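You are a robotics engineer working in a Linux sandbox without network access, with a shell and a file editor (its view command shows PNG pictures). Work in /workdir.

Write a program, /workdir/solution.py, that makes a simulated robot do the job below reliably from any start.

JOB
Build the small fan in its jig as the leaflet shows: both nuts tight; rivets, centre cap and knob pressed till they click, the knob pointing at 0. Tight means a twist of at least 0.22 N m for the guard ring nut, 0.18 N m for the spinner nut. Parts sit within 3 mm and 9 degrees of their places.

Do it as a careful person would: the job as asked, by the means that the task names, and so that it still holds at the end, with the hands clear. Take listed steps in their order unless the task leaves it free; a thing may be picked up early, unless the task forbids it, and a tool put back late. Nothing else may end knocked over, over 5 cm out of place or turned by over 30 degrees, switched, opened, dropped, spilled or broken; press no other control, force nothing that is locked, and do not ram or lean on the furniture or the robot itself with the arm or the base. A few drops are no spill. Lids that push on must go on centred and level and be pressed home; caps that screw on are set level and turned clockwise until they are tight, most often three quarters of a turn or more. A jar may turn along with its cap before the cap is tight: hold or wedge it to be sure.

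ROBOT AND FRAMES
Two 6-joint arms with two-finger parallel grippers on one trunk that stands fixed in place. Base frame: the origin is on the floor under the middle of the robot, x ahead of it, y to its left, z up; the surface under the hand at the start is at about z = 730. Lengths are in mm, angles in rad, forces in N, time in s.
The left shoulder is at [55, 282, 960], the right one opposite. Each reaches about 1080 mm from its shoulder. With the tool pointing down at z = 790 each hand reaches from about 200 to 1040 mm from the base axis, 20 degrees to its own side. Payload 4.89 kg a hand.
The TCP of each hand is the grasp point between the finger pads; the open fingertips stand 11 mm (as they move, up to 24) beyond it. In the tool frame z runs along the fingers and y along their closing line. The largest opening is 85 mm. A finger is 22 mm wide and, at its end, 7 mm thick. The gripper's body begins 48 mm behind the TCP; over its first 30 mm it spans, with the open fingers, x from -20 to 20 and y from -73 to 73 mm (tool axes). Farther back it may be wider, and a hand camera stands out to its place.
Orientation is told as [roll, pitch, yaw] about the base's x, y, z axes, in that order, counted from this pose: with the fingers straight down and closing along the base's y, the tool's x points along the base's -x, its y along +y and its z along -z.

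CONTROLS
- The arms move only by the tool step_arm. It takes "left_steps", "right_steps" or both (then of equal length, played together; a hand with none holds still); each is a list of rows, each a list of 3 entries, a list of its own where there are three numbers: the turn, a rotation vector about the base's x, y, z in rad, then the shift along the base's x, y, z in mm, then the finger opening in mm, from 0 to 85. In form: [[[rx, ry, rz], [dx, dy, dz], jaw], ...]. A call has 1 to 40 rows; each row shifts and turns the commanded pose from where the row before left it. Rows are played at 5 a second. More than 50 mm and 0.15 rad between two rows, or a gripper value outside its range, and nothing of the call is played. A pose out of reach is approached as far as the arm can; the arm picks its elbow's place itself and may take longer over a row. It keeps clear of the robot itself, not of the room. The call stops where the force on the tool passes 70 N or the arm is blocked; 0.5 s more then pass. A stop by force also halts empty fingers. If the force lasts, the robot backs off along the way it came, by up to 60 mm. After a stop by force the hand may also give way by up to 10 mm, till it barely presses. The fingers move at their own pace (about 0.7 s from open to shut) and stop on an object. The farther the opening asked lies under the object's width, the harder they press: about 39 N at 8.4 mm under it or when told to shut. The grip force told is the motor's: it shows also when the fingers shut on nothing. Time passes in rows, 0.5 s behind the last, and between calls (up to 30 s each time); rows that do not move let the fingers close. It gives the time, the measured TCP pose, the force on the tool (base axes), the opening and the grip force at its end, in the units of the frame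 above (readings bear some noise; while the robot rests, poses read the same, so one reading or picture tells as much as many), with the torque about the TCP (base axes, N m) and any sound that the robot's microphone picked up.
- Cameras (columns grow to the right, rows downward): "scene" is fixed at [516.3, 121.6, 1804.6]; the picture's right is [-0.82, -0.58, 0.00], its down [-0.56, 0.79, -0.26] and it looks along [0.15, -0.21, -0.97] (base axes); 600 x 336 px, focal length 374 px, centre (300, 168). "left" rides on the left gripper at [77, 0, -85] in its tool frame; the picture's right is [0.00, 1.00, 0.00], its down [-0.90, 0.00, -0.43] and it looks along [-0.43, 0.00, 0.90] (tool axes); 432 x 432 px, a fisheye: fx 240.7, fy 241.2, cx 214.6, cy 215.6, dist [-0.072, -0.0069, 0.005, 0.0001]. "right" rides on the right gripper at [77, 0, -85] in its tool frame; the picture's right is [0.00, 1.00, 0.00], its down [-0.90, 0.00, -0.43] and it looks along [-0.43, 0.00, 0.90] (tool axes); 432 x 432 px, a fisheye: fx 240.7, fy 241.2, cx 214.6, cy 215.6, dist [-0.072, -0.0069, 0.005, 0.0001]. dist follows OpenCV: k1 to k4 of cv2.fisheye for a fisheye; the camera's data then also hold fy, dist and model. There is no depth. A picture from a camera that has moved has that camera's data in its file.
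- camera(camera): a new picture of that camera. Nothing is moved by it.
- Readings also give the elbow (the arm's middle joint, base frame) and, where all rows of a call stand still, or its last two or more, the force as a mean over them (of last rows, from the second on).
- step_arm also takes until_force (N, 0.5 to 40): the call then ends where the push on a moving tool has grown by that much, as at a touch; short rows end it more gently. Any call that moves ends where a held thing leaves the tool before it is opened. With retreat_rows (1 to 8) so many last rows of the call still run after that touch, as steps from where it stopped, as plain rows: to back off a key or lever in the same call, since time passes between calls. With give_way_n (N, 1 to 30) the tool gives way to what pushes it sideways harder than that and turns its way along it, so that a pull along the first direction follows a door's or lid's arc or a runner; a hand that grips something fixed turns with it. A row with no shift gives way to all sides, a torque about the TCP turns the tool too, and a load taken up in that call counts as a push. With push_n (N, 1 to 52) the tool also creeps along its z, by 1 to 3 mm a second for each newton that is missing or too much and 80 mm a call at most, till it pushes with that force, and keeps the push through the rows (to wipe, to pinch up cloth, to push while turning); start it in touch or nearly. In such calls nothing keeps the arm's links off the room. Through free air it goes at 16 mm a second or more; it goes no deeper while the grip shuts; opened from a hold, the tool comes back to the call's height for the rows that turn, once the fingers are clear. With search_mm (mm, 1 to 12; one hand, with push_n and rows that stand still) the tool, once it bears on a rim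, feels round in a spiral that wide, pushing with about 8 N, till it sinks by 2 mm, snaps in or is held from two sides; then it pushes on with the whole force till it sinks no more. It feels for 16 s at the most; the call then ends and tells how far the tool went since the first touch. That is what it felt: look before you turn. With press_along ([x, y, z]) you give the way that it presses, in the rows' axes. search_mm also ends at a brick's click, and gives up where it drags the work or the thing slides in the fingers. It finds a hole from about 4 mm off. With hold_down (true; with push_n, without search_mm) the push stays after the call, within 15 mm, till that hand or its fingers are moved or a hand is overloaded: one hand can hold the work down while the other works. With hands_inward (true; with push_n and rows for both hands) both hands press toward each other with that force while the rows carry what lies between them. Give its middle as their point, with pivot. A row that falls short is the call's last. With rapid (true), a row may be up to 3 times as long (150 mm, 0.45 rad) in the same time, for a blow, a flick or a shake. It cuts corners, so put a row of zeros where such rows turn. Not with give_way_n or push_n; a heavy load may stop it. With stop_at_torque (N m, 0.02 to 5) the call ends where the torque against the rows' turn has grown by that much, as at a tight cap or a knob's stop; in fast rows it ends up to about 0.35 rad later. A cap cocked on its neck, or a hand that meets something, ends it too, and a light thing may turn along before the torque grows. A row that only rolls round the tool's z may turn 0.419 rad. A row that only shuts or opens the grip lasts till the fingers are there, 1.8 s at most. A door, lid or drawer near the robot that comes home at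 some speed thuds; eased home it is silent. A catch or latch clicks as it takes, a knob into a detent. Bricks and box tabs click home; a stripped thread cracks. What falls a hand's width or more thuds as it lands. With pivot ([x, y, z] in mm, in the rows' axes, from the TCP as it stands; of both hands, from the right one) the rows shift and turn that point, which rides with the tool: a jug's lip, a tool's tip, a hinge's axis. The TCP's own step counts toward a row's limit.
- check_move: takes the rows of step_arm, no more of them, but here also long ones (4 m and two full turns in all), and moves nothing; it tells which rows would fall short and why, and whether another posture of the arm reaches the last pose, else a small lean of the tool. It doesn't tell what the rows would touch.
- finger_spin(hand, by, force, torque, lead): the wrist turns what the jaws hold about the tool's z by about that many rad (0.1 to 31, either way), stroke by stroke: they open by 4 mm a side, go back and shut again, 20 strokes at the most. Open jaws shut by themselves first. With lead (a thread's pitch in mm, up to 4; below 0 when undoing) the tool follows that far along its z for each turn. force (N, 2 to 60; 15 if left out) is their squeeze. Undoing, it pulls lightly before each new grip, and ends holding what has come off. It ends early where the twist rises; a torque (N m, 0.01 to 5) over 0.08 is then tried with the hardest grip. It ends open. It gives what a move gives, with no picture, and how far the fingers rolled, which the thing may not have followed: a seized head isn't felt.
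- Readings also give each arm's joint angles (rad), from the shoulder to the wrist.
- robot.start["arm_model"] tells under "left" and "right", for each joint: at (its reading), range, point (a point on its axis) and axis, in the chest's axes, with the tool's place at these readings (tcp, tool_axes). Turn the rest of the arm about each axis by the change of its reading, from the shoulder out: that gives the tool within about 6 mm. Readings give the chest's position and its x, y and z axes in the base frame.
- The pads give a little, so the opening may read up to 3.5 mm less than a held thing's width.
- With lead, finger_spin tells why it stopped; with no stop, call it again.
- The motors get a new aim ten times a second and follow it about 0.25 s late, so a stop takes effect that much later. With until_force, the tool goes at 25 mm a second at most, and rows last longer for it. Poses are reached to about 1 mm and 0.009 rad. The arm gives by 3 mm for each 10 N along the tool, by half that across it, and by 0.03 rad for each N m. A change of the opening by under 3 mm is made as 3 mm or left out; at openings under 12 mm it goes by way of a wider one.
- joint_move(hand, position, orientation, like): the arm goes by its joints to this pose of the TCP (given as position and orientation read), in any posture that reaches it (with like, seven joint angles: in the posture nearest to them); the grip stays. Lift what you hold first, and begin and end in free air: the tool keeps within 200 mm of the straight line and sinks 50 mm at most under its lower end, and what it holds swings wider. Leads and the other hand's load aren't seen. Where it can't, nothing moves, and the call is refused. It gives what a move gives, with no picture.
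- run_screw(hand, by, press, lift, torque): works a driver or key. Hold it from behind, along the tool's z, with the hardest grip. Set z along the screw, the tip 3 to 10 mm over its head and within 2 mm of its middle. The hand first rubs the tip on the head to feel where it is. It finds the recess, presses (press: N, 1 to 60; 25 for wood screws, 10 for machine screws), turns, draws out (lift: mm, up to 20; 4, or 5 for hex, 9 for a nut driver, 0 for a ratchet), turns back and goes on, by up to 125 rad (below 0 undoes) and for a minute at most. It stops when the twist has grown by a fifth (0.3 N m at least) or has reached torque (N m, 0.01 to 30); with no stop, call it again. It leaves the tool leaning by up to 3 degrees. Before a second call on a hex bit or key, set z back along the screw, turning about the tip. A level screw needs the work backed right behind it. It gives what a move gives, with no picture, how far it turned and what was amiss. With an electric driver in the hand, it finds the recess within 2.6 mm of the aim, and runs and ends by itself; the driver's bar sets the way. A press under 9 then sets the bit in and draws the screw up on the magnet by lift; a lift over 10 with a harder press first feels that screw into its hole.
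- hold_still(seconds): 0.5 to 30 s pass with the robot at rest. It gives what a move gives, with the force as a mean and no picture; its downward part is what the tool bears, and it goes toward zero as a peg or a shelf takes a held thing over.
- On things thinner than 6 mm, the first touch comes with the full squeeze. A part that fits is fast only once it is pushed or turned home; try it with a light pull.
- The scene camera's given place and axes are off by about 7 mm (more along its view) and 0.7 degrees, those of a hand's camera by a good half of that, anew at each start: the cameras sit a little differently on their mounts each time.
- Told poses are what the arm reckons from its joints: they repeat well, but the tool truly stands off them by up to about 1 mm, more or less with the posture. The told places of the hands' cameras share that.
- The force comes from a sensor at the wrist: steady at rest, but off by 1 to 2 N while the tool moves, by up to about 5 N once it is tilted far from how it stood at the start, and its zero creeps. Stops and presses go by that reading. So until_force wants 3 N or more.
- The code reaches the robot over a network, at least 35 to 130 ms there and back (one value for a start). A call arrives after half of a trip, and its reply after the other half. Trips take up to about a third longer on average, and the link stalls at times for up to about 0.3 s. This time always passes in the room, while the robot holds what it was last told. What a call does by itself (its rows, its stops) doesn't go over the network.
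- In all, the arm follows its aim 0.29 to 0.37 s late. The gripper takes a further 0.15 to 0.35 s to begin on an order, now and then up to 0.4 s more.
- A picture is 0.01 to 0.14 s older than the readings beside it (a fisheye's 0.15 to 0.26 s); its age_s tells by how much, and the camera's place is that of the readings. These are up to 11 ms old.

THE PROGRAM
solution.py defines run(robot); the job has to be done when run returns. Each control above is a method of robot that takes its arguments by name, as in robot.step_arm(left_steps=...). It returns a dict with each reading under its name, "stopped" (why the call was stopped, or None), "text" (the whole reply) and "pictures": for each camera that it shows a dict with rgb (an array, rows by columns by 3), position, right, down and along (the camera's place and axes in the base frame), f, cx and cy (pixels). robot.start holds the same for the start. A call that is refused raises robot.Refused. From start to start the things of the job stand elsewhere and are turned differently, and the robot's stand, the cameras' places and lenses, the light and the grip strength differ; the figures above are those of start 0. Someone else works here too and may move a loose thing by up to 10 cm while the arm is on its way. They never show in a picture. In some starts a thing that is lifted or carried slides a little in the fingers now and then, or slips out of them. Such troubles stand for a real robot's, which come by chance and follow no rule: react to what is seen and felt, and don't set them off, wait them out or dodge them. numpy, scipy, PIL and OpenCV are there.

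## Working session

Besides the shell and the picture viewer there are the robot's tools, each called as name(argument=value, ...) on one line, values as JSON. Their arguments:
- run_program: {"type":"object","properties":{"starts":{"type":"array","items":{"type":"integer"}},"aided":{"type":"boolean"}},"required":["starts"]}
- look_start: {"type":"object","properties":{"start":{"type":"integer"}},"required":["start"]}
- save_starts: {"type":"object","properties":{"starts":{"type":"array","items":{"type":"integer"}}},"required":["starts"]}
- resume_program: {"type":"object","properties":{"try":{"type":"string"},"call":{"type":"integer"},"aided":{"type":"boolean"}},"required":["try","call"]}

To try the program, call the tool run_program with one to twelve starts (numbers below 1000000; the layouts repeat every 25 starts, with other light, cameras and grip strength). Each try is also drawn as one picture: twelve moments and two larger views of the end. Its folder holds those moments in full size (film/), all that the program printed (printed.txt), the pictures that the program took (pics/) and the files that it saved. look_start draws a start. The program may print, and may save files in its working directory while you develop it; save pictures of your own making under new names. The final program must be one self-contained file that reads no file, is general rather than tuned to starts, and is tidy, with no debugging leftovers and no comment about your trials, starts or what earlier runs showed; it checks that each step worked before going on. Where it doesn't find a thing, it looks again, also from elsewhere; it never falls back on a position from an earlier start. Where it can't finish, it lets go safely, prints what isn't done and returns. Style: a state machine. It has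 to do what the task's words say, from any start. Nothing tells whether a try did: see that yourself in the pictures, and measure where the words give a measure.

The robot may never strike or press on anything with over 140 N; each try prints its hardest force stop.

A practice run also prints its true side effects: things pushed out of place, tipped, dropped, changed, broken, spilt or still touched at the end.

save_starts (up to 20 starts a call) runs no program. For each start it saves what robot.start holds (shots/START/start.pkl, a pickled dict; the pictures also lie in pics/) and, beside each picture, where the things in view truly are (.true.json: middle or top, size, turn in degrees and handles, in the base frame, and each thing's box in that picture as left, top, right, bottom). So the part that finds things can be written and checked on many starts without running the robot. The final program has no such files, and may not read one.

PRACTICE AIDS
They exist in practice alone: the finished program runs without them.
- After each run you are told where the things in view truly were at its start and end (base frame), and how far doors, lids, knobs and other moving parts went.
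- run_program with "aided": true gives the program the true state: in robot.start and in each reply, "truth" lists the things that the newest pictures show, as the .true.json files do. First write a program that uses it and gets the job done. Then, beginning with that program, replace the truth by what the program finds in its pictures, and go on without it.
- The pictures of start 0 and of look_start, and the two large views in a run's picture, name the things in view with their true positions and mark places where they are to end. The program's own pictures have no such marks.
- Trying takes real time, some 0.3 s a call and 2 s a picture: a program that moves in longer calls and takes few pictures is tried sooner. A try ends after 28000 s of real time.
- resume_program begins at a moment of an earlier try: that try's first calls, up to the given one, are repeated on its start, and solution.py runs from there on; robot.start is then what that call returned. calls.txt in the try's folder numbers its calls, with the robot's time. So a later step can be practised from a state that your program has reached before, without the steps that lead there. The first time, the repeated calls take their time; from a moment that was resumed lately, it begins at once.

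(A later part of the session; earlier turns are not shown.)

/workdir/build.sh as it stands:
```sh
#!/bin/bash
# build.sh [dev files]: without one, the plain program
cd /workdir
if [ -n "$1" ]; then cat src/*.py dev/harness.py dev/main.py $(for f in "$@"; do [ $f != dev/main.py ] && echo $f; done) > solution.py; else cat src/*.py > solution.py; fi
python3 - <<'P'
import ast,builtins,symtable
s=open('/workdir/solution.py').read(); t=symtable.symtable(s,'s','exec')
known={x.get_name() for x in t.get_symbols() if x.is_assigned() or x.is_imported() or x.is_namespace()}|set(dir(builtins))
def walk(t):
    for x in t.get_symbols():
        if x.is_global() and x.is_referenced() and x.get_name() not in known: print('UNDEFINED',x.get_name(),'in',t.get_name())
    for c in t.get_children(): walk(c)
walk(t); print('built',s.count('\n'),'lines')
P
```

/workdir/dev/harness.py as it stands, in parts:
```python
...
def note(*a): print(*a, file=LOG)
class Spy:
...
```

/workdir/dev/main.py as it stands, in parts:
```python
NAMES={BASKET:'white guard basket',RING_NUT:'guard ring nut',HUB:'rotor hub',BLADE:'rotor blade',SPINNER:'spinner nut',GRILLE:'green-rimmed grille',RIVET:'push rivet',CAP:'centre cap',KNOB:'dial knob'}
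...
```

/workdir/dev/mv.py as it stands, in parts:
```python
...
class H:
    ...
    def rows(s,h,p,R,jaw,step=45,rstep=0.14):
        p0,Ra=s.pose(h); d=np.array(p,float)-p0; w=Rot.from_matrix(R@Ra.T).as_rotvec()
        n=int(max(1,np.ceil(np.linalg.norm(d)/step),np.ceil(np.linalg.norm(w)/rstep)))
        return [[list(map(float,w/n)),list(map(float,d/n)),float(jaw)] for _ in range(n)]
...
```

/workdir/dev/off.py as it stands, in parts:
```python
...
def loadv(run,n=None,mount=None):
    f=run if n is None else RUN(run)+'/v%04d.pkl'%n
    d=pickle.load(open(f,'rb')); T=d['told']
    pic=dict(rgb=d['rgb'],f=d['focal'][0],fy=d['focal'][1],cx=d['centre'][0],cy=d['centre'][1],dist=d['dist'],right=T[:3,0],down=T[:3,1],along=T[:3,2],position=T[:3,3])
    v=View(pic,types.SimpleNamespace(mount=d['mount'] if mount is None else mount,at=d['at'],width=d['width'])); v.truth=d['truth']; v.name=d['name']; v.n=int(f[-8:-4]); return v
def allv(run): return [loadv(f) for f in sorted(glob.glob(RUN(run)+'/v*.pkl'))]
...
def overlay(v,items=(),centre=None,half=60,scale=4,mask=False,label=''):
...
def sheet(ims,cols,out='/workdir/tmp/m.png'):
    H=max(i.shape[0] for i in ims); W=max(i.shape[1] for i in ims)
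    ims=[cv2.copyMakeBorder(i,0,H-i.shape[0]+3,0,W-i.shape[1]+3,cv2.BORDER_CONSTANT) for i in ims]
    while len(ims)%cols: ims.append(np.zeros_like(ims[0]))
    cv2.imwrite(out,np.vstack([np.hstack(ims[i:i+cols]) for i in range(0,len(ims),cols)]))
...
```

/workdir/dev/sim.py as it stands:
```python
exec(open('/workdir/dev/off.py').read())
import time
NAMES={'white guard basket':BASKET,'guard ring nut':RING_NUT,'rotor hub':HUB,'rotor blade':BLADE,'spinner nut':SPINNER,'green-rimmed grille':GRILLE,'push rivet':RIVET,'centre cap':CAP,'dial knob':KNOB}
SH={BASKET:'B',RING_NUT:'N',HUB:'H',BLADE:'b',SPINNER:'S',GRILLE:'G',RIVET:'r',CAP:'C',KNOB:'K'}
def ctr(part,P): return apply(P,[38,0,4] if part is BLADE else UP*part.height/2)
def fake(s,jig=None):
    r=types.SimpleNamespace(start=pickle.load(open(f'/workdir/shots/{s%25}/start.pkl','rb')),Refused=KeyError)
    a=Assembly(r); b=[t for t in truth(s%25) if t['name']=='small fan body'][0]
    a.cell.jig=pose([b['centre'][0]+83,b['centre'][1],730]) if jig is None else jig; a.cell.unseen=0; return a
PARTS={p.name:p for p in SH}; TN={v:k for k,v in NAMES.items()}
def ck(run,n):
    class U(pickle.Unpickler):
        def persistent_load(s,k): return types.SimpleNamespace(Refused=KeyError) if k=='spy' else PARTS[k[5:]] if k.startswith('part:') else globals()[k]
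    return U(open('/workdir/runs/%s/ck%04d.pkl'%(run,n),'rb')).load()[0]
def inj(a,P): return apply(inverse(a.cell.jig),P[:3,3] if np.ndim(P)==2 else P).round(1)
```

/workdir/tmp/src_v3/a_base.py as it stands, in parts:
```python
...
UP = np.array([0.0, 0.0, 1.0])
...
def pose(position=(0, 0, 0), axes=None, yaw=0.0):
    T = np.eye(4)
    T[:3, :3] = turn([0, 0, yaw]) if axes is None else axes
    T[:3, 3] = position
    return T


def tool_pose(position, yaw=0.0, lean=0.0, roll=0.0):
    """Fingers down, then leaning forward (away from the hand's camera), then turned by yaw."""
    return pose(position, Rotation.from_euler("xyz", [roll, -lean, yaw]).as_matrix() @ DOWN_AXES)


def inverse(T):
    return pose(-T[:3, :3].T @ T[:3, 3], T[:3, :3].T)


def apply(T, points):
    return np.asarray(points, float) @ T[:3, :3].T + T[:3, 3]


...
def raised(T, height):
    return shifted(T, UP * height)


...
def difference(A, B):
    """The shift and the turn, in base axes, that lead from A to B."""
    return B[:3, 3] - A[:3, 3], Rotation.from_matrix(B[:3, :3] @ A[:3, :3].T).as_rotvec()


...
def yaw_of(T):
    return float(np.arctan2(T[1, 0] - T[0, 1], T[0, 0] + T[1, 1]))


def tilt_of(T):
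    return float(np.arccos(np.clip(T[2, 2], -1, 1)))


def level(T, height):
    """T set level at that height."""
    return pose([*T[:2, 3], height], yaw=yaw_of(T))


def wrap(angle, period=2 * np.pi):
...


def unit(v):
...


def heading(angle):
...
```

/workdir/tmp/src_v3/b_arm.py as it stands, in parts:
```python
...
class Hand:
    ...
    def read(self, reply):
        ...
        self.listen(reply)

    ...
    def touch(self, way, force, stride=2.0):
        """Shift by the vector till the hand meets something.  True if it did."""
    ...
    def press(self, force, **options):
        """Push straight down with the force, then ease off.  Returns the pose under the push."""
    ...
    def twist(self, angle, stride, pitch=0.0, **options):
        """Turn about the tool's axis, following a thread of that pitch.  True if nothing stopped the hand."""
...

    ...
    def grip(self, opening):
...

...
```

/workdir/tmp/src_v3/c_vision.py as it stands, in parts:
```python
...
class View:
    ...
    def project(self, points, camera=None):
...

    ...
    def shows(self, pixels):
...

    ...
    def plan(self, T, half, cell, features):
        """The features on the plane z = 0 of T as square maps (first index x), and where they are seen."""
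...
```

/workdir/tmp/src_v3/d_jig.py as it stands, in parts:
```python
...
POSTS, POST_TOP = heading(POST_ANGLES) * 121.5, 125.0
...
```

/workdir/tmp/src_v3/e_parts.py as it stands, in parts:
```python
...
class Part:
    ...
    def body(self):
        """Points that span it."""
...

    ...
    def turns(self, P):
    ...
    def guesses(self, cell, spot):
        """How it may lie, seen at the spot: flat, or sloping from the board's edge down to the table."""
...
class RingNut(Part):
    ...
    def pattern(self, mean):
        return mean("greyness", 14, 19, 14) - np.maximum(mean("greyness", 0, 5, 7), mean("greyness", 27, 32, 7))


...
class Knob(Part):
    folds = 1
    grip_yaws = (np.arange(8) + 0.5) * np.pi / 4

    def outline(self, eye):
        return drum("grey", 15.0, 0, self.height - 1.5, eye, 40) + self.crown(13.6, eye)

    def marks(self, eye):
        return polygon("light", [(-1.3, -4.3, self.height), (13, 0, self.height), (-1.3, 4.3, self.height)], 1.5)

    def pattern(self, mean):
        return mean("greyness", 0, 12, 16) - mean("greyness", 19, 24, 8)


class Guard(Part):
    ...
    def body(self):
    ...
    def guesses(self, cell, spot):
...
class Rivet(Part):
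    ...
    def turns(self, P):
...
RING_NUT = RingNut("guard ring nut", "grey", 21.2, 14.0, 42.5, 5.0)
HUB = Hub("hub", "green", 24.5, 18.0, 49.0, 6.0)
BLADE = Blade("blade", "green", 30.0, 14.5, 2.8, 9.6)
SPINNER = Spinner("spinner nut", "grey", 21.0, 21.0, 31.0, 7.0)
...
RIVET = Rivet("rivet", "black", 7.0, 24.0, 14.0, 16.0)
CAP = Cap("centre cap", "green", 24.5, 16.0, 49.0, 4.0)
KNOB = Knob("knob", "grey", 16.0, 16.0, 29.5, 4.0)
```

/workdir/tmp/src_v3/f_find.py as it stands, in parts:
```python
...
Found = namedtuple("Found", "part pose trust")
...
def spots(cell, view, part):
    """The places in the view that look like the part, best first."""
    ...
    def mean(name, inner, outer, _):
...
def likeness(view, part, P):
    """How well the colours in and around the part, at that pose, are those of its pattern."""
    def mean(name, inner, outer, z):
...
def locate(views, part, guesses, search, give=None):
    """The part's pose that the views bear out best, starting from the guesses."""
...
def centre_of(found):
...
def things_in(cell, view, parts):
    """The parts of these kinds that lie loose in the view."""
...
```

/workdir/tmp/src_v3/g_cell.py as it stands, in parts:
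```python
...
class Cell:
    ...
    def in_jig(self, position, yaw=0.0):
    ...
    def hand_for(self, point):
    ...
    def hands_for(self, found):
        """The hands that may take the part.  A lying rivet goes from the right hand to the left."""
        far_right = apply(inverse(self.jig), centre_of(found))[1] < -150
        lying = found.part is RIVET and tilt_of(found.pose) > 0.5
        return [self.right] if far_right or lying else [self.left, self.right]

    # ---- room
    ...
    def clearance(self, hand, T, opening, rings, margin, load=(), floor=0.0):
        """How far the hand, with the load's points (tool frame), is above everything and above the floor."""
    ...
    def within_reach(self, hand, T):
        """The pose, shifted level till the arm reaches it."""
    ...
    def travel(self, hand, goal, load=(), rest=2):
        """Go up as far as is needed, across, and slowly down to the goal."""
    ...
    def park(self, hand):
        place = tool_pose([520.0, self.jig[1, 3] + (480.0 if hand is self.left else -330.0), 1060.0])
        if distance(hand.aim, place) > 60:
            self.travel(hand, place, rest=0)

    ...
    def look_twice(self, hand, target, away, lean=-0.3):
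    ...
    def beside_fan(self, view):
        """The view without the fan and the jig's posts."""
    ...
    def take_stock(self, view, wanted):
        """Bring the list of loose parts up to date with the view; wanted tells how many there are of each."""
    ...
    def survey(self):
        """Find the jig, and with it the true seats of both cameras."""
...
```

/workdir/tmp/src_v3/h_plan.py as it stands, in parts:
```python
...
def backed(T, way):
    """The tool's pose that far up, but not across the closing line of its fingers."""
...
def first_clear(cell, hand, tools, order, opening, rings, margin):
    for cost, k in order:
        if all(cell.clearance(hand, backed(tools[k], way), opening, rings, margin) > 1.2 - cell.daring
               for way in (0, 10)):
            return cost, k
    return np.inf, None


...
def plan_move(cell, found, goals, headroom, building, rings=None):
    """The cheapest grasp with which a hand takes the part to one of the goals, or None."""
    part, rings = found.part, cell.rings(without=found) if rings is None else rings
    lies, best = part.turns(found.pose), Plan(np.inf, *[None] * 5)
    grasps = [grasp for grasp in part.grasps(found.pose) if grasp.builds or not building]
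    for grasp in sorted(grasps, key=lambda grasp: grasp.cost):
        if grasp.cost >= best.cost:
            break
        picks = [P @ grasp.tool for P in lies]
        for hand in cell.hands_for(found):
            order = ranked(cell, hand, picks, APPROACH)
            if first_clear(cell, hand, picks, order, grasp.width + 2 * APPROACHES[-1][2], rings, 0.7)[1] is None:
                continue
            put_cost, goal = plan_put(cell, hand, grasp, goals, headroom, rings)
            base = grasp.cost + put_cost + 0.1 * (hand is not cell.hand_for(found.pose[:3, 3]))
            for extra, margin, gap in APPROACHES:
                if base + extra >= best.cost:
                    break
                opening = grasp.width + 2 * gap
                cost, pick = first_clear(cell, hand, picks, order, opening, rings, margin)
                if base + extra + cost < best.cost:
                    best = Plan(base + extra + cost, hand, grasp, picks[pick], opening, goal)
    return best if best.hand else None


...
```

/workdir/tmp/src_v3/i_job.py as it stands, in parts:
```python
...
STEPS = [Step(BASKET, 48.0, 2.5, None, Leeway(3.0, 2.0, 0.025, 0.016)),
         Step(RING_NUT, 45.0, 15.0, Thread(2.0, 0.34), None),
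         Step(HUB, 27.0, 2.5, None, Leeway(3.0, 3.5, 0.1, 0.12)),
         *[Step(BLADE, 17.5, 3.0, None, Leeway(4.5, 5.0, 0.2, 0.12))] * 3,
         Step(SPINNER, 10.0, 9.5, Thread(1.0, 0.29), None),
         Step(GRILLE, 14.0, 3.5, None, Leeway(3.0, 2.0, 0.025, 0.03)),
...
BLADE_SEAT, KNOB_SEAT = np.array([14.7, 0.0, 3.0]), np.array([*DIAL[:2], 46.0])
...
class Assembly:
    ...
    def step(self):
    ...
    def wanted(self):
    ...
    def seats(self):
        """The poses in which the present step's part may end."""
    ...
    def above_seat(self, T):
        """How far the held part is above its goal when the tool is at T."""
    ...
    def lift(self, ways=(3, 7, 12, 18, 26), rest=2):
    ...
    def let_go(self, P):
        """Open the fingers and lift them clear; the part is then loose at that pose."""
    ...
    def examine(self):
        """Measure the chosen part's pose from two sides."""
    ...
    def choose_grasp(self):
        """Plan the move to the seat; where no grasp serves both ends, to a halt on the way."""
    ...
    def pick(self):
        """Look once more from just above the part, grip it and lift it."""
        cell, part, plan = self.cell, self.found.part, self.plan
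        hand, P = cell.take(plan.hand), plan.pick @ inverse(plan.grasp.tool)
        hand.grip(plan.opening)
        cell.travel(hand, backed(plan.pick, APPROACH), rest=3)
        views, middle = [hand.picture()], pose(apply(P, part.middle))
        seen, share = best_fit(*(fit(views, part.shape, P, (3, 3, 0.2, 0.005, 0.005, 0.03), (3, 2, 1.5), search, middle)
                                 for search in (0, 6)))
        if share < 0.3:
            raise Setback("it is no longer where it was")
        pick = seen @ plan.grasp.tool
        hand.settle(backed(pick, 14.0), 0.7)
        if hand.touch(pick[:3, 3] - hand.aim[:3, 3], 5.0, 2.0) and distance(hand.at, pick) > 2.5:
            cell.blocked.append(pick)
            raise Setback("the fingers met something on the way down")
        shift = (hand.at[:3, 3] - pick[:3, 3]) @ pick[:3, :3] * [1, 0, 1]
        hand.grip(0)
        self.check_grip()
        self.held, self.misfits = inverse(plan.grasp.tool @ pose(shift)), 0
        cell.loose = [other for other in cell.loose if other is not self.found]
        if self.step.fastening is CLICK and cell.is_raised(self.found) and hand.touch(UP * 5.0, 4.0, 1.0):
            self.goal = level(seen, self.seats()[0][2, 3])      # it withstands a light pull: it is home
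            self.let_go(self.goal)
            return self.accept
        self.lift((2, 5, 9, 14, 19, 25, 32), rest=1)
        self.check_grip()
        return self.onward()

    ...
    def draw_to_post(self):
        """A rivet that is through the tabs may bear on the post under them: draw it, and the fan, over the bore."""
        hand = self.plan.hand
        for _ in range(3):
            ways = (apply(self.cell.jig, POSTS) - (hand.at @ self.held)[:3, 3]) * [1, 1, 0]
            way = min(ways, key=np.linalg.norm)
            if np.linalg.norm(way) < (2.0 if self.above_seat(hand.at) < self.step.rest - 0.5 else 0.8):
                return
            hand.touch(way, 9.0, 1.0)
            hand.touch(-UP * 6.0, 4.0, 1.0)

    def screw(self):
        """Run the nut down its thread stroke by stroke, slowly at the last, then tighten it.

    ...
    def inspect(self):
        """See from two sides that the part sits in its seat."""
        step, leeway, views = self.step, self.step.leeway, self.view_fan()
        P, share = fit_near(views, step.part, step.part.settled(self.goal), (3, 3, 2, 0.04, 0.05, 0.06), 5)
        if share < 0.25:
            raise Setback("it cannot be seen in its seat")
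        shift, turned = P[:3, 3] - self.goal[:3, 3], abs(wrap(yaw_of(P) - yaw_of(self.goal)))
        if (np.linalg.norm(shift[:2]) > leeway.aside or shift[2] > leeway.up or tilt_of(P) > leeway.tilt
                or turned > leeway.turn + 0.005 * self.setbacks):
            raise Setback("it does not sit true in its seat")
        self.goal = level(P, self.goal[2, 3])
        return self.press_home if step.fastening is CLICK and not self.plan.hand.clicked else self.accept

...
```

```bash
cd /workdir && cat > tmp/sub.py <<'E'
def sub(f, old, new, count=1):
    p='/workdir/src/'+f; s=open(p).read()
    assert s.count(old)>=1, ('NOT FOUND',f,old[:60])
    assert count!=1 or s.count(old)==1, ('MANY',f,old[:60])
    open(p,'w').write(s.replace(old,new))
E
cat > tmp/ed.py <<'E'
exec(open('/workdir/tmp/sub.py').read())
sub('g_cell.py','''        place = tool_pose([520.0, self.jig[1, 3] + (480.0 if hand is self.left else -330.0), 1060.0])
''','''        x, y = (470.0, 620.0) if hand is self.left else (520.0, -330.0)
        place = tool_pose([x, self.jig[1, 3] + y, 1060.0])
''')
sub('g_cell.py','''        """The hands that may take the part.  A lying rivet goes from the right hand to the left."""
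        far_right = apply(inverse(self.jig), centre_of(found))[1] < -150
        lying = found.part is RIVET and tilt_of(found.pose) > 0.5
        return [self.right] if far_right or lying else [self.left, self.right]
''','''        """The hands that may take the part, each with its cost.  A lying rivet goes from the right to the left."""
        y = apply(inverse(self.jig), centre_of(found))[1]
        if found.part is RIVET and tilt_of(found.pose) > 0.5:
            return [(self.right, 0.0)]
        return [(hand, np.interp(-hand.side * y, (0, 1, 400), (0, 0.1, 0.6)))
                for hand, most in ((self.left, 150), (self.right, 420)) if -hand.side * y < most]
''')
sub('h_plan.py','for hand in cell.hands_for(found):','for hand, hand_cost in cell.hands_for(found):')
sub('h_plan.py',"base = grasp.cost + put_cost + 0.1 * (hand is not cell.hand_for(found.pose[:3, 3]))","base = grasp.cost + put_cost + hand_cost")
sub('h_plan.py','''        if all(cell.clearance(hand, backed(tools[k], way), opening, rings, margin) > 1.2 - cell.daring
               for way in (0, 10)):''','''        if all(cell.clearance(hand, backed(tools[k], way), opening, rings, margin - cell.daring) > 1.2 - cell.daring
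               for way in (0, 10)):''')
sub('e_parts.py','''    grip_yaws = (np.arange(8) + 0.5) * np.pi / 4
''','''    grip_yaws = (np.arange(8) + 0.5) * np.pi / 4
    play = 0.01
''')
sub('i_job.py','(3, 3, 2, 0.04, 0.05, 0.06), 5)','(3, 3, 2, 0.04, 0.05, 0.15), 5)')
sub('i_job.py','''            self.goal = level(seen, self.seats()[0][2, 3])      # it withstands a light pull: it is home
            self.let_go(self.goal)
            return self.accept
''','''            self.goal = level(seen, self.seats()[0][2, 3])      # it withstands a light pull: it is home
            if part is KNOB:
                hand.twist(wrap(yaw_of(seen) - yaw_of(cell.jig)), 0.05, stop_at_torque=0.15)
            self.let_go(self.goal)
            return self.accept
''')
sub('i_job.py','''            if np.linalg.norm(way) < (2.0 if self.above_seat(hand.at) < self.step.rest - 0.5 else 0.8):
                return
            hand.touch(way, 9.0, 1.0)
            hand.touch(-UP * 6.0, 4.0, 1.0)
''','''            if np.linalg.norm(way) < (2.0 if self.above_seat(hand.at) < self.step.rest - 0.5 else 0.8):
                break
            hand.touch(way, 9.0, 1.0)
            hand.touch(-UP * 6.0, 4.0, 1.0)
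        if self.above_seat(hand.at) > self.step.rest - 0.5:
            hand.press(14.0, search_mm=2.5)
''')
E
python3 tmp/ed.py && ./build.sh dev/main.py && ls runs/023_start118/ck* && grep -n "STATE find\|SETBACK\|LOOSE" runs/023_start118/log.txt | cut -c1-400 | head -30
```

```text
built 2074 lines
runs/023_start118/ck0043.pkl
runs/023_start118/ck0048.pkl
runs/023_start118/ck0061.pkl
runs/023_start118/ck0066.pkl
runs/023_start118/ck0073.pkl
runs/023_start118/ck0085.pkl
runs/023_start118/ck0088.pkl
runs/023_start118/ck0091.pkl
runs/023_start118/ck0094.pkl
runs/023_start118/ck0097.pkl
runs/023_start118/ck0100.pkl
runs/023_start118/ck0103.pkl
runs/023_start118/ck0106.pkl
runs/023_start118/ck0109.pkl
runs/023_start118/ck0112.pkl
runs/023_start118/ck0115.pkl
runs/023_start118/ck0117.pkl
runs/023_start118/ck0120.pkl
runs/023_start118/ck0123.pkl
runs/023_start118/ck0126.pkl
runs/023_start118/ck0129.pkl
runs/023_start118/ck0132.pkl
runs/023_start118/ck0135.pkl
runs/023_start118/ck0138.pkl
runs/023_start118/ck0141.pkl
runs/023_start118/ck0144.pkl
runs/023_start118/ck0146.pkl
runs/023_start118/ck0149.pkl
runs/023_start118/ck0152.pkl
runs/023_start118/ck0155.pkl
runs/023_start118/ck0158.pkl
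runs/023_start118/ck0161.pkl
runs/023_start118/ck0164.pkl
runs/023_start118/ck0167.pkl
runs/023_start118/ck0170.pkl
runs/023_start118/ck0173.pkl
45:LOOSE [('rivet', 1.0, [-262.0, -336.0]), ('rivet', 1.0, [-148.0, -379.0]), ('rivet', 0.93, [-130.0, -316.0]), ('hub', 0.91, [-144.0, 112.0]), ('centre cap', 0.9, [-161.0, 389.0]), ('rivet', 0.84, [-213.0, -394.0]), ('blade', 0.82, [-158.0, -263.0]), ('blade', 0.8, [-158.0, -108.0]), ('basket', 0.8, [-3.0, 269.0]), ('blade', 0.76, [-158.0, -186.0]), ('spinner nut', 0.74, [-225.0, 243.0]), ('gril
46:STATE find n 43 t104
74:STATE find n 61 t141
115:STATE find n 85 t189
119:STATE find n 88 t200
123:STATE find n 91 t210
127:STATE find n 94 t219
132:STATE find n 97 t228
136:STATE find n 100 t236
140:STATE find n 103 t245
144:STATE find n 106 t252
148:STATE find n 109 t259
152:SETBACK find 112 it is not in sight
157:STATE find n 115 t272
160:STATE find n 117 t278
164:STATE find n 120 t288
168:STATE find n 123 t297
172:STATE find n 126 t306
176:STATE find n 129 t314
180:STATE find n 132 t323
184:STATE find n 135 t330
188:STATE find n 138 t337
192:SETBACK find 141 it is not in sight
197:STATE find n 144 t350
200:STATE find n 146 t355
204:STATE find n 149 t366
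208:STATE find n 152 t375
212:STATE find n 155 t384
216:STATE find n 158 t392
220:STATE find n 161 t401
```

```bash
cd /workdir && cat > tmp/t1.py <<'E'
exec(open('/workdir/dev/sim.py').read())
a=ck('023_start118',85); cell=a.cell
V=allv('/workdir/runs/023_start118'); ims=[]
for v in V:
    if v.n>113: break
    t=[t for t in v.truth if t['name']=='guard ring nut']
    if not t: continue
    c=np.array(t[0]['centre'],float); px=v.project(c)
    if not v.shows(px[None])[0]: continue
    w=cell.beside_fan(v) if v.n>43 else v
    sp=[s for s in spots(cell,w,RING_NUT) if np.linalg.norm((s-c)[:2])<25]
    f=locate([w],RING_NUT,RING_NUT.guesses(cell,c),6)
    print(v.n,'dist %.0f'%np.linalg.norm(c-v.eye),'steep %.2f'%-unit(c-v.eye)[2],len(sp),'trust %.2f like %.2f'%(f.trust,likeness(w,RING_NUT,f.pose)),(centre_of(f)-c).round(1))
    ims.append(overlay(w,[],c,36,4,mask=True))
sheet(ims[:12],6)
E
python3 tmp/t1.py
```

```text
3 dist 391 steep 0.97 0 trust 0.00 like 0.00 [-489.  -30. -738.]
5 dist 342 steep 0.94 0 trust 0.00 like 0.00 [-489.  -30. -738.]
7 dist 232 steep 0.92 0 trust 0.00 like 0.00 [-489.  -30. -738.]
9 dist 353 steep 0.79 0 trust 0.00 like 0.00 [-489.  -30. -738.]
11 dist 305 steep 0.87 0 trust 0.00 like 0.00 [-489.  -30. -738.]
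13 dist 319 steep 0.88 0 trust 0.00 like 0.00 [-489.  -30. -738.]
16 dist 342 steep 0.93 0 trust 0.00 like 0.06 [-489.  -30. -738.]
18 dist 231 steep 0.92 1 trust 0.68 like 1.00 [ 8.3 -2.3  0.1]
20 dist 352 steep 0.79 0 trust 0.00 like 0.00 [-489.  -30. -738.]
22 dist 305 steep 0.86 0 trust 0.00 like 0.00 [-489.  -30. -738.]
24 dist 319 steep 0.88 0 trust 0.00 like 0.00 [-489.  -30. -738.]
26 dist 309 steep 0.94 0 trust 0.13 like 0.24 [-1.4 -0.1  0.1]
28 dist 388 steep 0.75 0 trust 0.00 like 0.00 [-489.  -30. -738.]
31 dist 384 steep 0.74 0 trust 0.00 like 0.04 [-489.  -30. -738.]
38 dist 402 steep 0.72 0 trust 0.00 like 0.00 [-489.  -30. -738.]
40 dist 488 steep 0.60 0 trust 0.00 like 0.00 [-489.  -30. -738.]
46 dist 249 steep 0.93 0 trust 0.12 like 0.24 [-0.9  0.2  0.1]
48 dist 209 steep 0.96 0 trust 0.00 like 0.00 [-489.  -30. -738.]
51 dist 151 steep 0.90 1 trust 0.69 like 1.00 [0.3 0.8 0. ]
57 dist 160 steep 0.82 0 trust 0.35 like 0.71 [-0.1  0.4  0.2]
64 dist 346 steep 0.77 0 trust 0.00 like 0.00 [-489.  -30. -738.]
66 dist 416 steep 0.64 0 trust 0.00 like 0.06 [-489.  -30. -738.]
75 dist 313 steep 0.88 0 trust 0.00 like 0.00 [-489.  -30. -738.]
83 dist 357 steep 0.94 0 trust 0.00 like 0.00 [-489.  -30. -738.]
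85 dist 390 steep 0.86 0 trust 0.00 like 0.00 [-489.  -30. -738.]
88 dist 350 steep 0.81 0 trust 0.00 like 0.03 [-489.  -30. -738.]
91 dist 309 steep 0.94 0 trust 0.02 like 0.03 [-1.8 -0.3  0.1]
94 dist 384 steep 0.74 0 trust 0.00 like 0.00 [-489.  -30. -738.]
97 dist 402 steep 0.73 0 trust 0.00 like 0.00 [-489.  -30. -738.]
103 dist 388 steep 0.75 0 trust 0.00 like 0.00 [-489.  -30. -738.]
109 dist 487 steep 0.60 0 trust 0.00 like 0.00 [-489.  -30. -738.]
```

View /workdir/tmp/m.png

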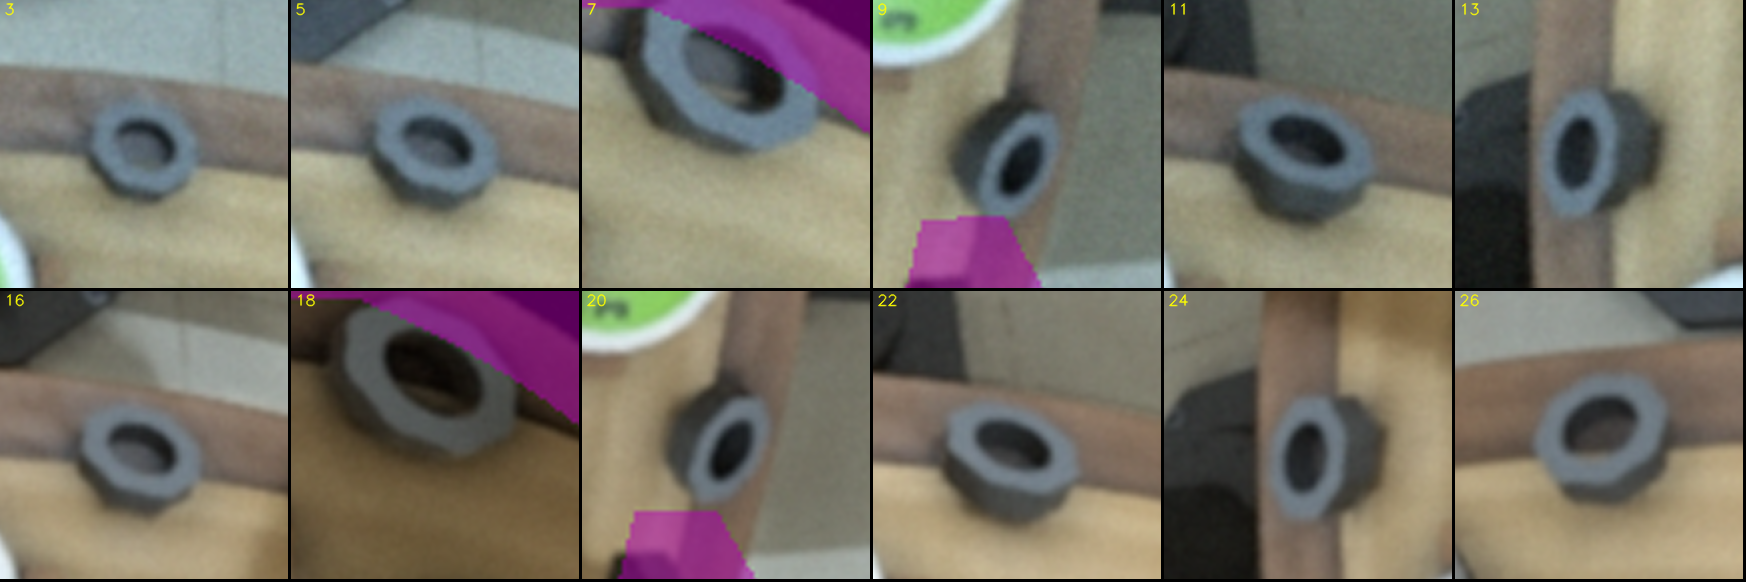

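```bash
cd /workdir && cat > tmp/bench.py <<'E'
"""bench.py part-key run-glob : recall and false finds of things_in over saved views (steep ones)"""
exec(open('/workdir/dev/sim.py').read())
import os
from multiprocessing import Pool
parts=[p for p in SH if SH[p] in sys.argv[1]]; last=int(sys.argv[3]) if len(sys.argv)>3 else 9999
def one(d):
    run=os.path.basename(d); cks=sorted(int(f[-8:-4]) for f in glob.glob(d+'/ck*.pkl')); rows=[]
    if not cks: return rows
    for f in sorted(glob.glob(d+'/v*.pkl')):
        n=int(f[-8:-4])
        if n<25 or n>last: continue
        v=loadv(f)
        if v.opening<80: continue
        a=ck(run,max([c for c in cks if c<n] or [cks[0]])); cell=a.cell; w=cell.beside_fan(v)
        for part in parts:
            if part not in a.wanted(): continue
            T=[np.array(t['centre'],float) for t in v.truth if t['name']==TN[part]]
            F=[x for x in things_in(cell,w,[part])]
            for c in T:
                if c[2]>775 or -unit(c-v.eye)[2]<0.8 or np.linalg.norm(c-v.eye)>340: continue
                ring=c+heading(np.arange(8)*np.pi/4)*min(part.radius,40)
                if not w.shows(w.project(ring)).all(): continue
                tr=max([x.trust for x in F if np.linalg.norm(ctr(part,x.pose)-c)<9] or [0]); rows.append((SH[part],'T',run[4:],n,round(tr,2)))
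            for x in F:
                if x.trust>0.25 and all(np.linalg.norm(ctr(part,x.pose)-c)>=9 for c in T):
                    near=min(v.truth,key=lambda t:np.linalg.norm(np.array(t['centre'])-centre_of(x)))
                    dd=np.linalg.norm(np.array(near['centre'])-centre_of(x))
                    rows.append((SH[part],'F',run[4:],n,round(x.trust,2),near['name'] if dd<30 else inj(a,centre_of(x))[:2].round().tolist()))
    return rows
with Pool(2) as p: R=[r for rows in p.map(one,sorted(glob.glob('/workdir/runs/'+sys.argv[2]))) for r in rows]
for part in parts:
    T=[r for r in R if r[0]==SH[part] and r[1]=='T']; F=[r for r in R if r[0]==SH[part] and r[1]=='F']
    tr=np.array([r[4] for r in T]); print(part.name,len(T),'found %.2f'%(tr>0.4).mean(),'weak %.2f'%(tr>0.15).mean(),'false>0.4',sum(r[4]>0.4 for r in F),'false>.25',len(F))
    print('  missed',[r[2:] for r in T if r[4]<=0.4][:14]); print('  false',sorted([r[2:] for r in F],key=lambda r:-r[2])[:8])
E
time python3 tmp/bench.py N '02[23]*' 115
```

```text
guard ring nut 101 found 0.93 weak 0.94 false>0.4 2 false>.25 5
  missed [('start101', 32, 0), ('start101', 56, 0), ('start101', 65, np.float64(0.34)), ('start118', 26, 0), ('start118', 46, 0), ('start118', 48, 0), ('start118', 91, 0)]
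  false [('start101', 56, np.float64(0.65), 'guard ring nut'), ('start101', 32, np.float64(0.63), 'guard ring nut'), ('start115', 26, np.float64(0.39), [69.0, 210.0]), ('start102', 28, np.float64(0.32), [50.0, 244.0]), ('start101', 62, np.float64(0.26), [162.0, 65.0])]
real	0m10.002s
user	0m17.526s
sys	0m0.394s
```

```bash
cd /workdir && cat > tmp/ed.py <<'E'
exec(open('/workdir/tmp/sub.py').read())
sub('e_parts.py','''        return mean("greyness", 14, 19, 14) - np.maximum(mean("greyness", 0, 5, 7), mean("greyness", 27, 32, 7))
''','''        darker = np.clip((mean("light", 14, 19, 14) - mean("light", 0, 9, 14)) / 0.35, 0, 1)
        filled = mean("greyness", 0, 5, 7) * (1 - darker)
        return mean("greyness", 14, 19, 14) - np.maximum(filled, mean("greyness", 27, 32, 7))
''')
E
python3 tmp/ed.py; sed -i 's/round(tr,2)/round(float(tr),2)/; s/round(x.trust,2)/round(float(x.trust),2)/' tmp/bench.py; time python3 tmp/bench.py NHSCKbrGB '02[23]*'
```

```text
Still running in the background as job /tmp/bash_jobs.1000/2ef5859818a2 (pid 7759).
```

```bash
cat /tmp/bash_jobs.1000/2ef5859818a2/stdout /tmp/bash_jobs.1000/2ef5859818a2/stderr | cut -c1-700
```

```text
basket 32 found 1.00 weak 1.00 false>0.4 6 false>.25 8
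  missed []
  false [('start101', 30, 0.8, 'white guard basket'), ('start101', 58, 0.64, 'white guard basket'), ('start101', 34, 0.62, 'white guard basket'), ('start101', 52, 0.6, 'white guard basket'), ('start101', 32, 0.56, 'white guard basket'), ('start101', 56, 0.51, 'white guard basket'), ('start111', 37, 0.25, 'green-rimmed grille'), ('start123', 28, 0.25, [-2.0, 210.0])]
guard ring nut 109 found 0.97 weak 0.98 false>0.4 3 false>.25 8
  missed [('start101', 32, 0.0), ('start101', 56, 0.0), ('start118', 48, 0.4)]
  false [('start101', 56, 0.65, 'guard ring nut'), ('start101', 32, 0.63, 'guard ring nut'), ('start115', 26, 0.41, [69.0, 210.0]), ('start115', 132, 0.35, [-80.0, 40.0]), ('start102', 28, 0.32, [50.0, 244.0]), ('start111', 129, 0.27, [-95.0, -38.0]), ('start100', 75, 0.26, [-71.0, 59.0]), ('start104', 26, 0.26, [67.0, 185.0])]
hub 149 found 0.95 weak 0.97 false>0.4 11 false>.25 15
  missed [('start101', 36, 0.0), ('start101', 38, 0.0), ('start101', 60, 0.0), ('start101', 62, 0.0), ('start101', 60, 0.39), ('start101', 120, 0.33), ('start102', 62, 0.22), ('start123', 26, 0.33)]
  false [('start101', 56, 0.95, 'rotor hub'), ('start101', 32, 0.94, 'rotor hub'), ('start101', 52, 0.82, 'rotor hub'), ('start101', 28, 0.81, 'rotor hub'), ('start101', 30, 0.79, 'rotor hub'), ('start101', 54, 0.76, 'rotor hub'), ('start101', 38, 0.7, 'rotor hub'), ('start101', 62, 0.7, 'rotor hub')]
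blade 507 found 0.95 weak 0.96 false>0.4 350 false>.25 497
  missed [('start101', 32, 0.0), ('start101', 34, 0.0), ('start101', 36, 0.0), ('start101', 56, 0.0), ('start101', 58, 0.0), ('start101', 60, 0.0), ('start100', 197, 0.36), ('start100', 199, 0.0), ('start100', 201, 0.0), ('start100', 203, 0.38), ('start100', 222, 0.0), ('start100', 228, 0.0), ('start100', 234, 0.0), ('start100', 240, 0.0)]
  false [('start101', 67, 0.98, 'rotor blade'), ('start101', 56, 0.95, 'rotor blade'), ('start101', 32, 0.92, 'rotor blade'), ('start101', 43, 0.91, 'rotor blade'), ('start108', 25, 0.91, 'rotor blade'), ('start101', 52, 0.89, 'rotor blade'), ('start101', 28, 0.88, 'rotor blade'), ('start115', 130, 0.88, 'rotor hub')]
spinner nut 149 found 0.99 weak 1.00 false>0.4 11 false>.25 65
  missed [('start103', 28, 0.37)]
  false [('start101', 38, 0.93, 'spinner nut'), ('start101', 30, 0.83, 'spinner nut'), ('start101', 62, 0.8, 'spinner nut'), ('start101', 54, 0.79, 'spinner nut'), ('start101', 60, 0.71, 'spinner nut'), ('start101', 36, 0.68, 'spinner nut'), ('start115', 26, 0.55, [-46.0, 411.0]), ('start118', 66, 0.54, 'guard ring nut')]
grille 38 found 1.00 weak 1.00 false>0.4 4 false>.25 26
  missed []
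  false [('start101', 52, 0.58, 'green-rimmed grille'), ('start101', 28, 0.5, 'green-rimmed grille'), ('start102', 139, 0.42, [-140.0, -197.0]), ('start102', 140, 0.41, [-138.0, -196.0]), ('start118', 48, 0.37, [-107.0, -182.0]), ('start103', 60, 0.35, [-145.0, -200.0]), ('start108', 142, 0.35, [-146.0, -200.0]), ('start108', 187, 0.33, [-144.0, -198.0])]
rivet 655 found 0.93 weak 0.93 false>0.4 1404 false>.25 2925
  missed [('start102', 142, 0.0), ('start102', 146, 0.0), ('start102', 148, 0.0), ('start102', 193, 0.0), ('start103', 300, 0.0), ('start107', 31, 0.0), ('start107', 33, 0.0), ('start107', 162, 0.0), ('start107', 201, 0.0), ('start114', 216, 0.0), ('start114', 216, 0.0), ('start114', 345, 0.0), ('start114', 399, 0.35), ('start100', 183, 0.0)]
  false [('start100', 263, 1.0, 'push rivet'), ('start100', 290, 1.0, 'push rivet'), ('start100', 33, 0.91, 'push rivet'), ('start102', 26, 0.91, 'rotor hub'), ('start103', 363, 0.91, 'push rivet'), ('start102', 26, 0.91, 'rotor hub'), ('start104', 271, 0.91, 'push rivet'), ('start100', 131, 0.89, [-269.0, 36.0])]
centre cap 86 found 0.99 weak 1.00 false>0.4 560 false>.25 798
  missed [('start100', 319, 0.19)]
  false [('start103', 38, 0.8, 'rotor hub'), ('start103', 56, 0.78, 'rotor hub'), ('start103', 36, 0.77, 'rotor hub'), ('start123', 136, 0.71, 'rotor hub'), ('start101', 54, 0.7, 'centre cap'), ('start101', 26, 0.7, 'rotor blade'), ('start100', 112, 0.69, 'rotor blade'), ('start107', 26, 0.69, 'rotor blade')]
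knob 168 found 0.99 weak 0.99 false>0.4 31 false>.25 255
  missed [('start103', 215, 0.0)]
  false [('start114', 381, 0.9, 'dial knob'), ('start123', 230, 0.71, [-87.0, 190.0]), ('start121', 269, 0.69, [-88.0, 189.0]), ('start123', 152, 0.66, [-76.0, 184.0]), ('start104', 379, 0.65, 'dial knob'), ('start103', 182, 0.61, [-90.0, 192.0]), ('start101', 30, 0.59, 'dial knob'), ('start101', 54, 0.59, 'dial knob')]

real	9m43.420s
user	19m13.255s
sys	0m2.170s
```

```bash
cd /workdir && cat > dev/e11.py <<'E'

# ---- drop experiment: how do parts come to rest?
import random
def drop_travel(a, rng, most=9):
    hand=a.plan.hand; cell=a.cell; part=a.found.part; rows=[]
    glide=hand.glide; hand.glide=lambda path,rest=2: rows.extend(path)
    try: cell.travel(hand, cell.within_reach(hand, raised(a.goal @ inverse(a.held), 30)), apply(a.held, part.body()))
    finally: del hand.glide
    k=rng.randint(0,min(most,len(rows)-1)); out=[]
    for j,T in enumerate(rows[:k+3]):
        shift,rot=difference(hand.aim,T); out.append([rot.round(3).tolist(),shift.round(1).tolist(),0.0 if j<k-1 else min(85.0,a.plan.grasp.width+14)]); hand.aim=T
    hand.read(a.robot.step_arm(**{hand.name+'_steps':out})); hand.aim=hand.at; hand.jaw=min(85.0,a.plan.grasp.width+14); hand.play([],rest=5)
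    return k
class Dropper(Assembly):
    part=BLADE
    step=property(lambda s: next(x for x in STEPS if x.part is s.part))
    def seats(s):
        hub=s.cell.in_jig([0,0,115])
        if s.part is BLADE: return [P@pose(BLADE_SEAT) for P in HUB.turns(hub)]
        if s.part is RIVET: return RIVET.turns(s.cell.in_jig([*POSTS[2,:2],135]))
        return s.part.turns(s.cell.in_jig([0,0,135]))
def run(robot):
    a=Dropper(Spy(robot)); cell=a.cell; a.survey(); rng=random.Random(int(cell.left.at[0,3]*10))
    todo=[f for p in (BLADE,CAP,KNOB,SPINNER,HUB,RING_NUT) for f in cell.loose if f.part is p and f.trust>0.6]
    for f in todo:
        a.part=f.part; a.found=f; a.setbacks=0
        for trial in range(4):
            try:
                if a.examine()!=a.choose_grasp: note('DROP not seen',f.part.name); break
                a.choose_grasp(); a.pick(); z0=a.plan.pick[:3,3]; k=drop_travel(a,rng); hand=a.plan.hand; at=hand.at[:3,3]
                c0=apply(hand.at@a.held,f.part.middle); a.held=None
                cell.park(hand); a.robot.camera(camera='scene')
                L=[t for t in a.robot.truth if t['name']==NAMES[f.part] and all(np.linalg.norm(np.array(t['centre'])-apply(o.pose,[38,0,4]))>7 for o in cell.loose if o.part is BLADE and f.part is BLADE)]
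                if not L: note('DROP lost',f.part.name,k); break
                t=min(L,key=lambda t:np.linalg.norm(t['centre']-c0)); c=np.array(t['centre'],float)
                V=cell.look_twice(cell.hand_for(c),c,f.part.viewing)
                note('DROP',f.part.name,'row',k,'up %.0f'%(at[2]-z0[2]),'from',apply(inverse(cell.jig),c0)[:2].round(),'to',apply(inverse(cell.jig),c).round(),'tilt',t['tilt'],'yaw',t['yaw'],'views',[v.n for v in V])
                cell.take_stock(V[-1],a.wanted())
                near=[o for o in cell.loose if o.part is f.part and np.linalg.norm(centre_of(o)-c)<25]
                if t['tilt']>45 or not near:
                    cell.loose.append(Found(CAP,pose(c-UP*5),2.0)); note('DROP end',len(near)); break
                a.found=near[0]
            except (Setback,robot.Refused) as e:
                note('DROP trouble',f.part.name,e)
                try:
                    if a.plan: a.plan.hand.grip(70); a.held=None; a.lift()
                except Setback: pass
                break
E
./build.sh dev/e11.py
```

```text
built 2124 lines
```

run_program(starts=[105,106,109,110], aided=true)

```text
start 105: the program ran to its end; ended at 731 s after 349 calls; force stops 0; side effects: none; picture: runs/024_start105/film.png
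truly, at the start (base frame, mm): white guard basket middle [807.0, 278.0, 764.0], turned 98.0 degrees; rotor hub middle [598.0, 167.0, 748.0], turned -90.0 degrees; rotor blade middle [594.0, -114.0, 752.0], turned 0.0 degrees; rotor blade middle [594.0, -192.0, 752.0], turned 0.0 degrees; rotor blade middle [594.0, -270.0, 752.0], turned 0.0 degrees; green-rimmed grille middle [796.0, -350.0, 760.0], turned -99.0 degrees; guard ring nut middle [598.0, 92.0, 746.0], turned -90.0 degrees; spinner nut middle [598.0, 237.0, 749.0], turned -90.0 degrees; push rivet middle [573.0, -343.0, 753.0], turned -90.0 degrees; push rivet middle [637.0, -318.0, 746.0], turned -122.0 degrees; push rivet middle [514.0, -337.0, 737.0], turned 68.0 degrees; push rivet middle [618.0, -386.0, 753.0], turned -90.0 degrees; centre cap middle [591.0, 377.0, 747.0], turned 48.0 degrees; dial knob middle [577.0, 311.0, 747.0], turned -5.0 degrees; small fan body middle [684.0, -8.0, 800.0], turned -90.0 degrees; fan jig board middle [713.0, -8.0, 792.0], turned -90.0 degrees
truly, at the end (base frame, mm): white guard basket middle [807.0, 278.0, 764.0], turned 98.0 degrees; rotor hub middle [600.0, 188.0, 748.0], turned 158.0 degrees; rotor blade middle [591.0, -116.0, 753.0], turned -9.0 degrees; rotor blade middle [631.0, -159.0, 744.0], turned 0.0 degrees; rotor blade middle [707.0, -132.0, 744.0], turned 0.0 degrees; green-rimmed grille middle [796.0, -350.0, 760.0], turned -99.0 degrees; guard ring nut middle [703.0, 37.0, 746.0], turned -129.0 degrees; spinner nut middle [662.0, 94.0, 754.0], turned 116.0 degrees; push rivet middle [573.0, -343.0, 753.0], turned -90.0 degrees; push rivet middle [636.0, -317.0, 746.0], turned 156.0 degrees; push rivet middle [514.0, -337.0, 737.0],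 turned 68.0 degrees; push rivet middle [618.0, -386.0, 753.0], turned -90.0 degrees; centre cap middle [683.0, 149.0, 747.0], turned 33.0 degrees; dial knob middle [671.0, 233.0, 747.0], turned 37.0 degrees; small fan body middle [684.0, -8.0, 800.0], turned -90.0 degrees; fan jig board middle [713.0, -8.0, 792.0], turned -90.0 degrees

start 106: the program ran to its end; ended at 661 s after 292 calls; force stops 0; side effects: none; picture: runs/024_start106/film.png
truly, at the start (base frame, mm): white guard basket middle [807.0, 303.0, 764.0], turned -8.0 degrees; rotor hub middle [629.0, 157.0, 748.0], turned 83.0 degrees; rotor blade middle [594.0, -163.0, 752.0], turned 0.0 degrees; rotor blade middle [594.0, -241.0, 752.0], turned 0.0 degrees; rotor blade middle [594.0, -319.0, 752.0], turned 0.0 degrees; green-rimmed grille middle [768.0, -328.0, 760.0], turned -90.0 degrees; guard ring nut middle [598.0, 42.0, 746.0], turned -90.0 degrees; spinner nut middle [556.0, 185.0, 749.0], turned -13.0 degrees; push rivet middle [563.0, -370.0, 746.0], turned -141.0 degrees; push rivet middle [618.0, -393.0, 753.0], turned -90.0 degrees; push rivet middle [525.0, -431.0, 737.0], turned 140.0 degrees; push rivet middle [618.0, -436.0, 753.0], turned -90.0 degrees; centre cap middle [598.0, 307.0, 747.0], turned -90.0 degrees; dial knob middle [598.0, 247.0, 747.0], turned -65.0 degrees; small fan body middle [684.0, -58.0, 800.0], turned -90.0 degrees
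truly, at the end (base frame, mm): white guard basket middle [807.0, 304.0, 764.0], turned -8.0 degrees; rotor hub middle [632.0, 184.0, 748.0], turned 83.0 degrees; rotor blade middle [601.0, -116.0, 760.0], turned 162.0 degrees; rotor blade middle [703.0, -121.0, 743.0], turned 7.0 degrees; rotor blade middle [651.0, -214.0, 747.0], turned 27.0 degrees; green-rimmed grille middle [784.0, -267.0, 760.0], turned -91.0 degrees; guard ring nut middle [714.0, -18.0, 746.0], turned -66.0 degrees; spinner nut middle [623.0, 141.0, 758.0], turned -26.0 degrees; push rivet middle [562.0, -369.0, 746.0], turned 138.0 degrees; push rivet middle [618.0, -393.0, 753.0], turned -90.0 degrees; push rivet middle [525.0, -431.0, 737.0], turned 140.0 degrees; push rivet middle [618.0, -436.0, 753.0], turned -90.0 degrees; centre cap middle [599.0, 317.0, 747.0], turned -91.0 degrees; dial knob middle [720.0, 26.0, 747.0], turned -166.0 degrees; small fan body middle [684.0, -57.0, 800.0], turned -90.0 degrees; fan jig board middle [713.0, -57.0, 792.0], turned -90.0 degrees

start 109: the program ran to its end; ended at 632 s after 296 calls; force stops 0; side effects: none; picture: runs/024_start109/film.png
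truly, at the start (base frame, mm): white guard basket middle [825.0, 330.0, 764.0], turned -96.0 degrees; rotor hub middle [601.0, 169.0, 748.0], turned 71.0 degrees; rotor blade middle [644.0, -114.0, 752.0], turned 0.0 degrees; rotor blade middle [644.0, -192.0, 752.0], turned 0.0 degrees; rotor blade middle [644.0, -270.0, 752.0], turned 0.0 degrees; green-rimmed grille middle [818.0, -278.0, 760.0], turned -90.0 degrees; guard ring nut middle [734.0, 112.0, 746.0], turned -163.0 degrees; spinner nut middle [669.0, 135.0, 749.0], turned 0.0 degrees; push rivet middle [619.0, -317.0, 746.0], turned -164.0 degrees; push rivet middle [668.0, -343.0, 753.0], turned -90.0 degrees; push rivet middle [602.0, -376.0, 746.0], turned -106.0 degrees; push rivet middle [668.0, -386.0, 753.0], turned -90.0 degrees; centre cap middle [603.0, 390.0, 744.0], turned -77.0 degrees; dial knob middle [586.0, 270.0, 744.0], turned -164.0 degrees; small fan body middle [734.0, -8.0, 800.0], turned -90.0 degrees; fan jig board middle [763.0, -8.0, 792.0], turned -90.0 degrees
truly, at the end (base frame, mm): white guard basket middle [825.0, 330.0, 764.0], turned -96.0 degrees; rotor hub middle [801.0, 57.0, 764.0], turned -168.0 degrees; rotor blade middle [643.0, -102.0, 747.0], turned -10.0 degrees; rotor blade middle [675.0, -88.0, 756.0], turned 129.0 degrees; rotor blade middle [677.0, -201.0, 743.0], turned 23.0 degrees; green-rimmed grille middle [818.0, -278.0, 760.0], turned -90.0 degrees; guard ring nut middle [738.0, 114.0, 746.0], turned -163.0 degrees; spinner nut middle [709.0, 97.0, 758.0], turned 16.0 degrees; push rivet middle [619.0, -316.0, 746.0], turned 115.0 degrees; push rivet middle [668.0, -343.0, 753.0], turned -90.0 degrees; push rivet middle [601.0, -375.0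, 746.0], turned 172.0 degrees; push rivet middle [668.0, -386.0, 753.0], turned -90.0 degrees; centre cap middle [718.0, 230.0, 747.0], turned -82.0 degrees; dial knob middle [768.0, 170.0, 747.0], turned 47.0 degrees; small fan body middle [734.0, -8.0, 800.0], turned -90.0 degrees; fan jig board middle [763.0, -8.0, 792.0], turned -90.0 degrees

start 110: the program ran to its end; ended at 577 s after 260 calls; force stops 0; side effects: none; picture: runs/024_start110/film.png
truly, at the start (base frame, mm): white guard basket middle [737.0, 112.0, 764.0], turned -75.0 degrees; rotor hub middle [548.0, 67.0, 748.0], turned -90.0 degrees; rotor blade middle [544.0, -213.0, 752.0], turned 0.0 degrees; rotor blade middle [544.0, -291.0, 752.0], turned 0.0 degrees; rotor blade middle [544.0, -369.0, 752.0], turned 0.0 degrees; green-rimmed grille middle [718.0, -378.0, 760.0], turned -90.0 degrees; guard ring nut middle [548.0, -8.0, 746.0], turned -90.0 degrees; spinner nut middle [548.0, 137.0, 749.0], turned -90.0 degrees; push rivet middle [523.0, -443.0, 753.0], turned -90.0 degrees; push rivet middle [568.0, -443.0, 753.0], turned -90.0 degrees; push rivet middle [523.0, -486.0, 753.0], turned -90.0 degrees; push rivet middle [568.0, -486.0, 753.0], turned -90.0 degrees; centre cap middle [548.0, 257.0, 747.0], turned -90.0 degrees; dial knob middle [548.0, 197.0, 747.0], turned -65.0 degrees; small fan body middle [634.0, -108.0, 800.0], turned -90.0 degrees; fan jig board middle [663.0, -108.0, 792.0], turned -90.0 degrees
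truly, at the end (base frame, mm): white guard basket middle [738.0, 113.0, 764.0], turned -75.0 degrees; rotor hub middle [613.0, 15.0, 748.0], turned 154.0 degrees; rotor blade middle [647.0, -158.0, 743.0], turned 4.0 degrees; rotor blade middle [597.0, -249.0, 743.0], turned 2.0 degrees; rotor blade middle [599.0, -284.0, 744.0], turned 11.0 degrees; green-rimmed grille middle [718.0, -378.0, 760.0], turned -90.0 degrees; guard ring nut middle [667.0, -26.0, 746.0], turned 69.0 degrees; spinner nut middle [619.0, 73.0, 749.0], turned -80.0 degrees; push rivet middle [523.0, -443.0, 753.0], turned -90.0 degrees; push rivet middle [568.0, -443.0, 753.0], turned -90.0 degrees; push rivet middle [523.0, -486.0, 753.0], turned -90.0 degrees; push rivet middle [568.0, -486.0, 753.0], turned -90.0 degrees; centre cap middle [584.0, 92.0, 747.0], turned -78.0 degrees; dial knob middle [626.0, 258.0, 747.0], turned -71.0 degrees; small fan body middle [634.0, -108.0, 800.0], turned -90.0 degrees; fan jig board middle [663.0, -108.0, 792.0], turned -90.0 degrees
```

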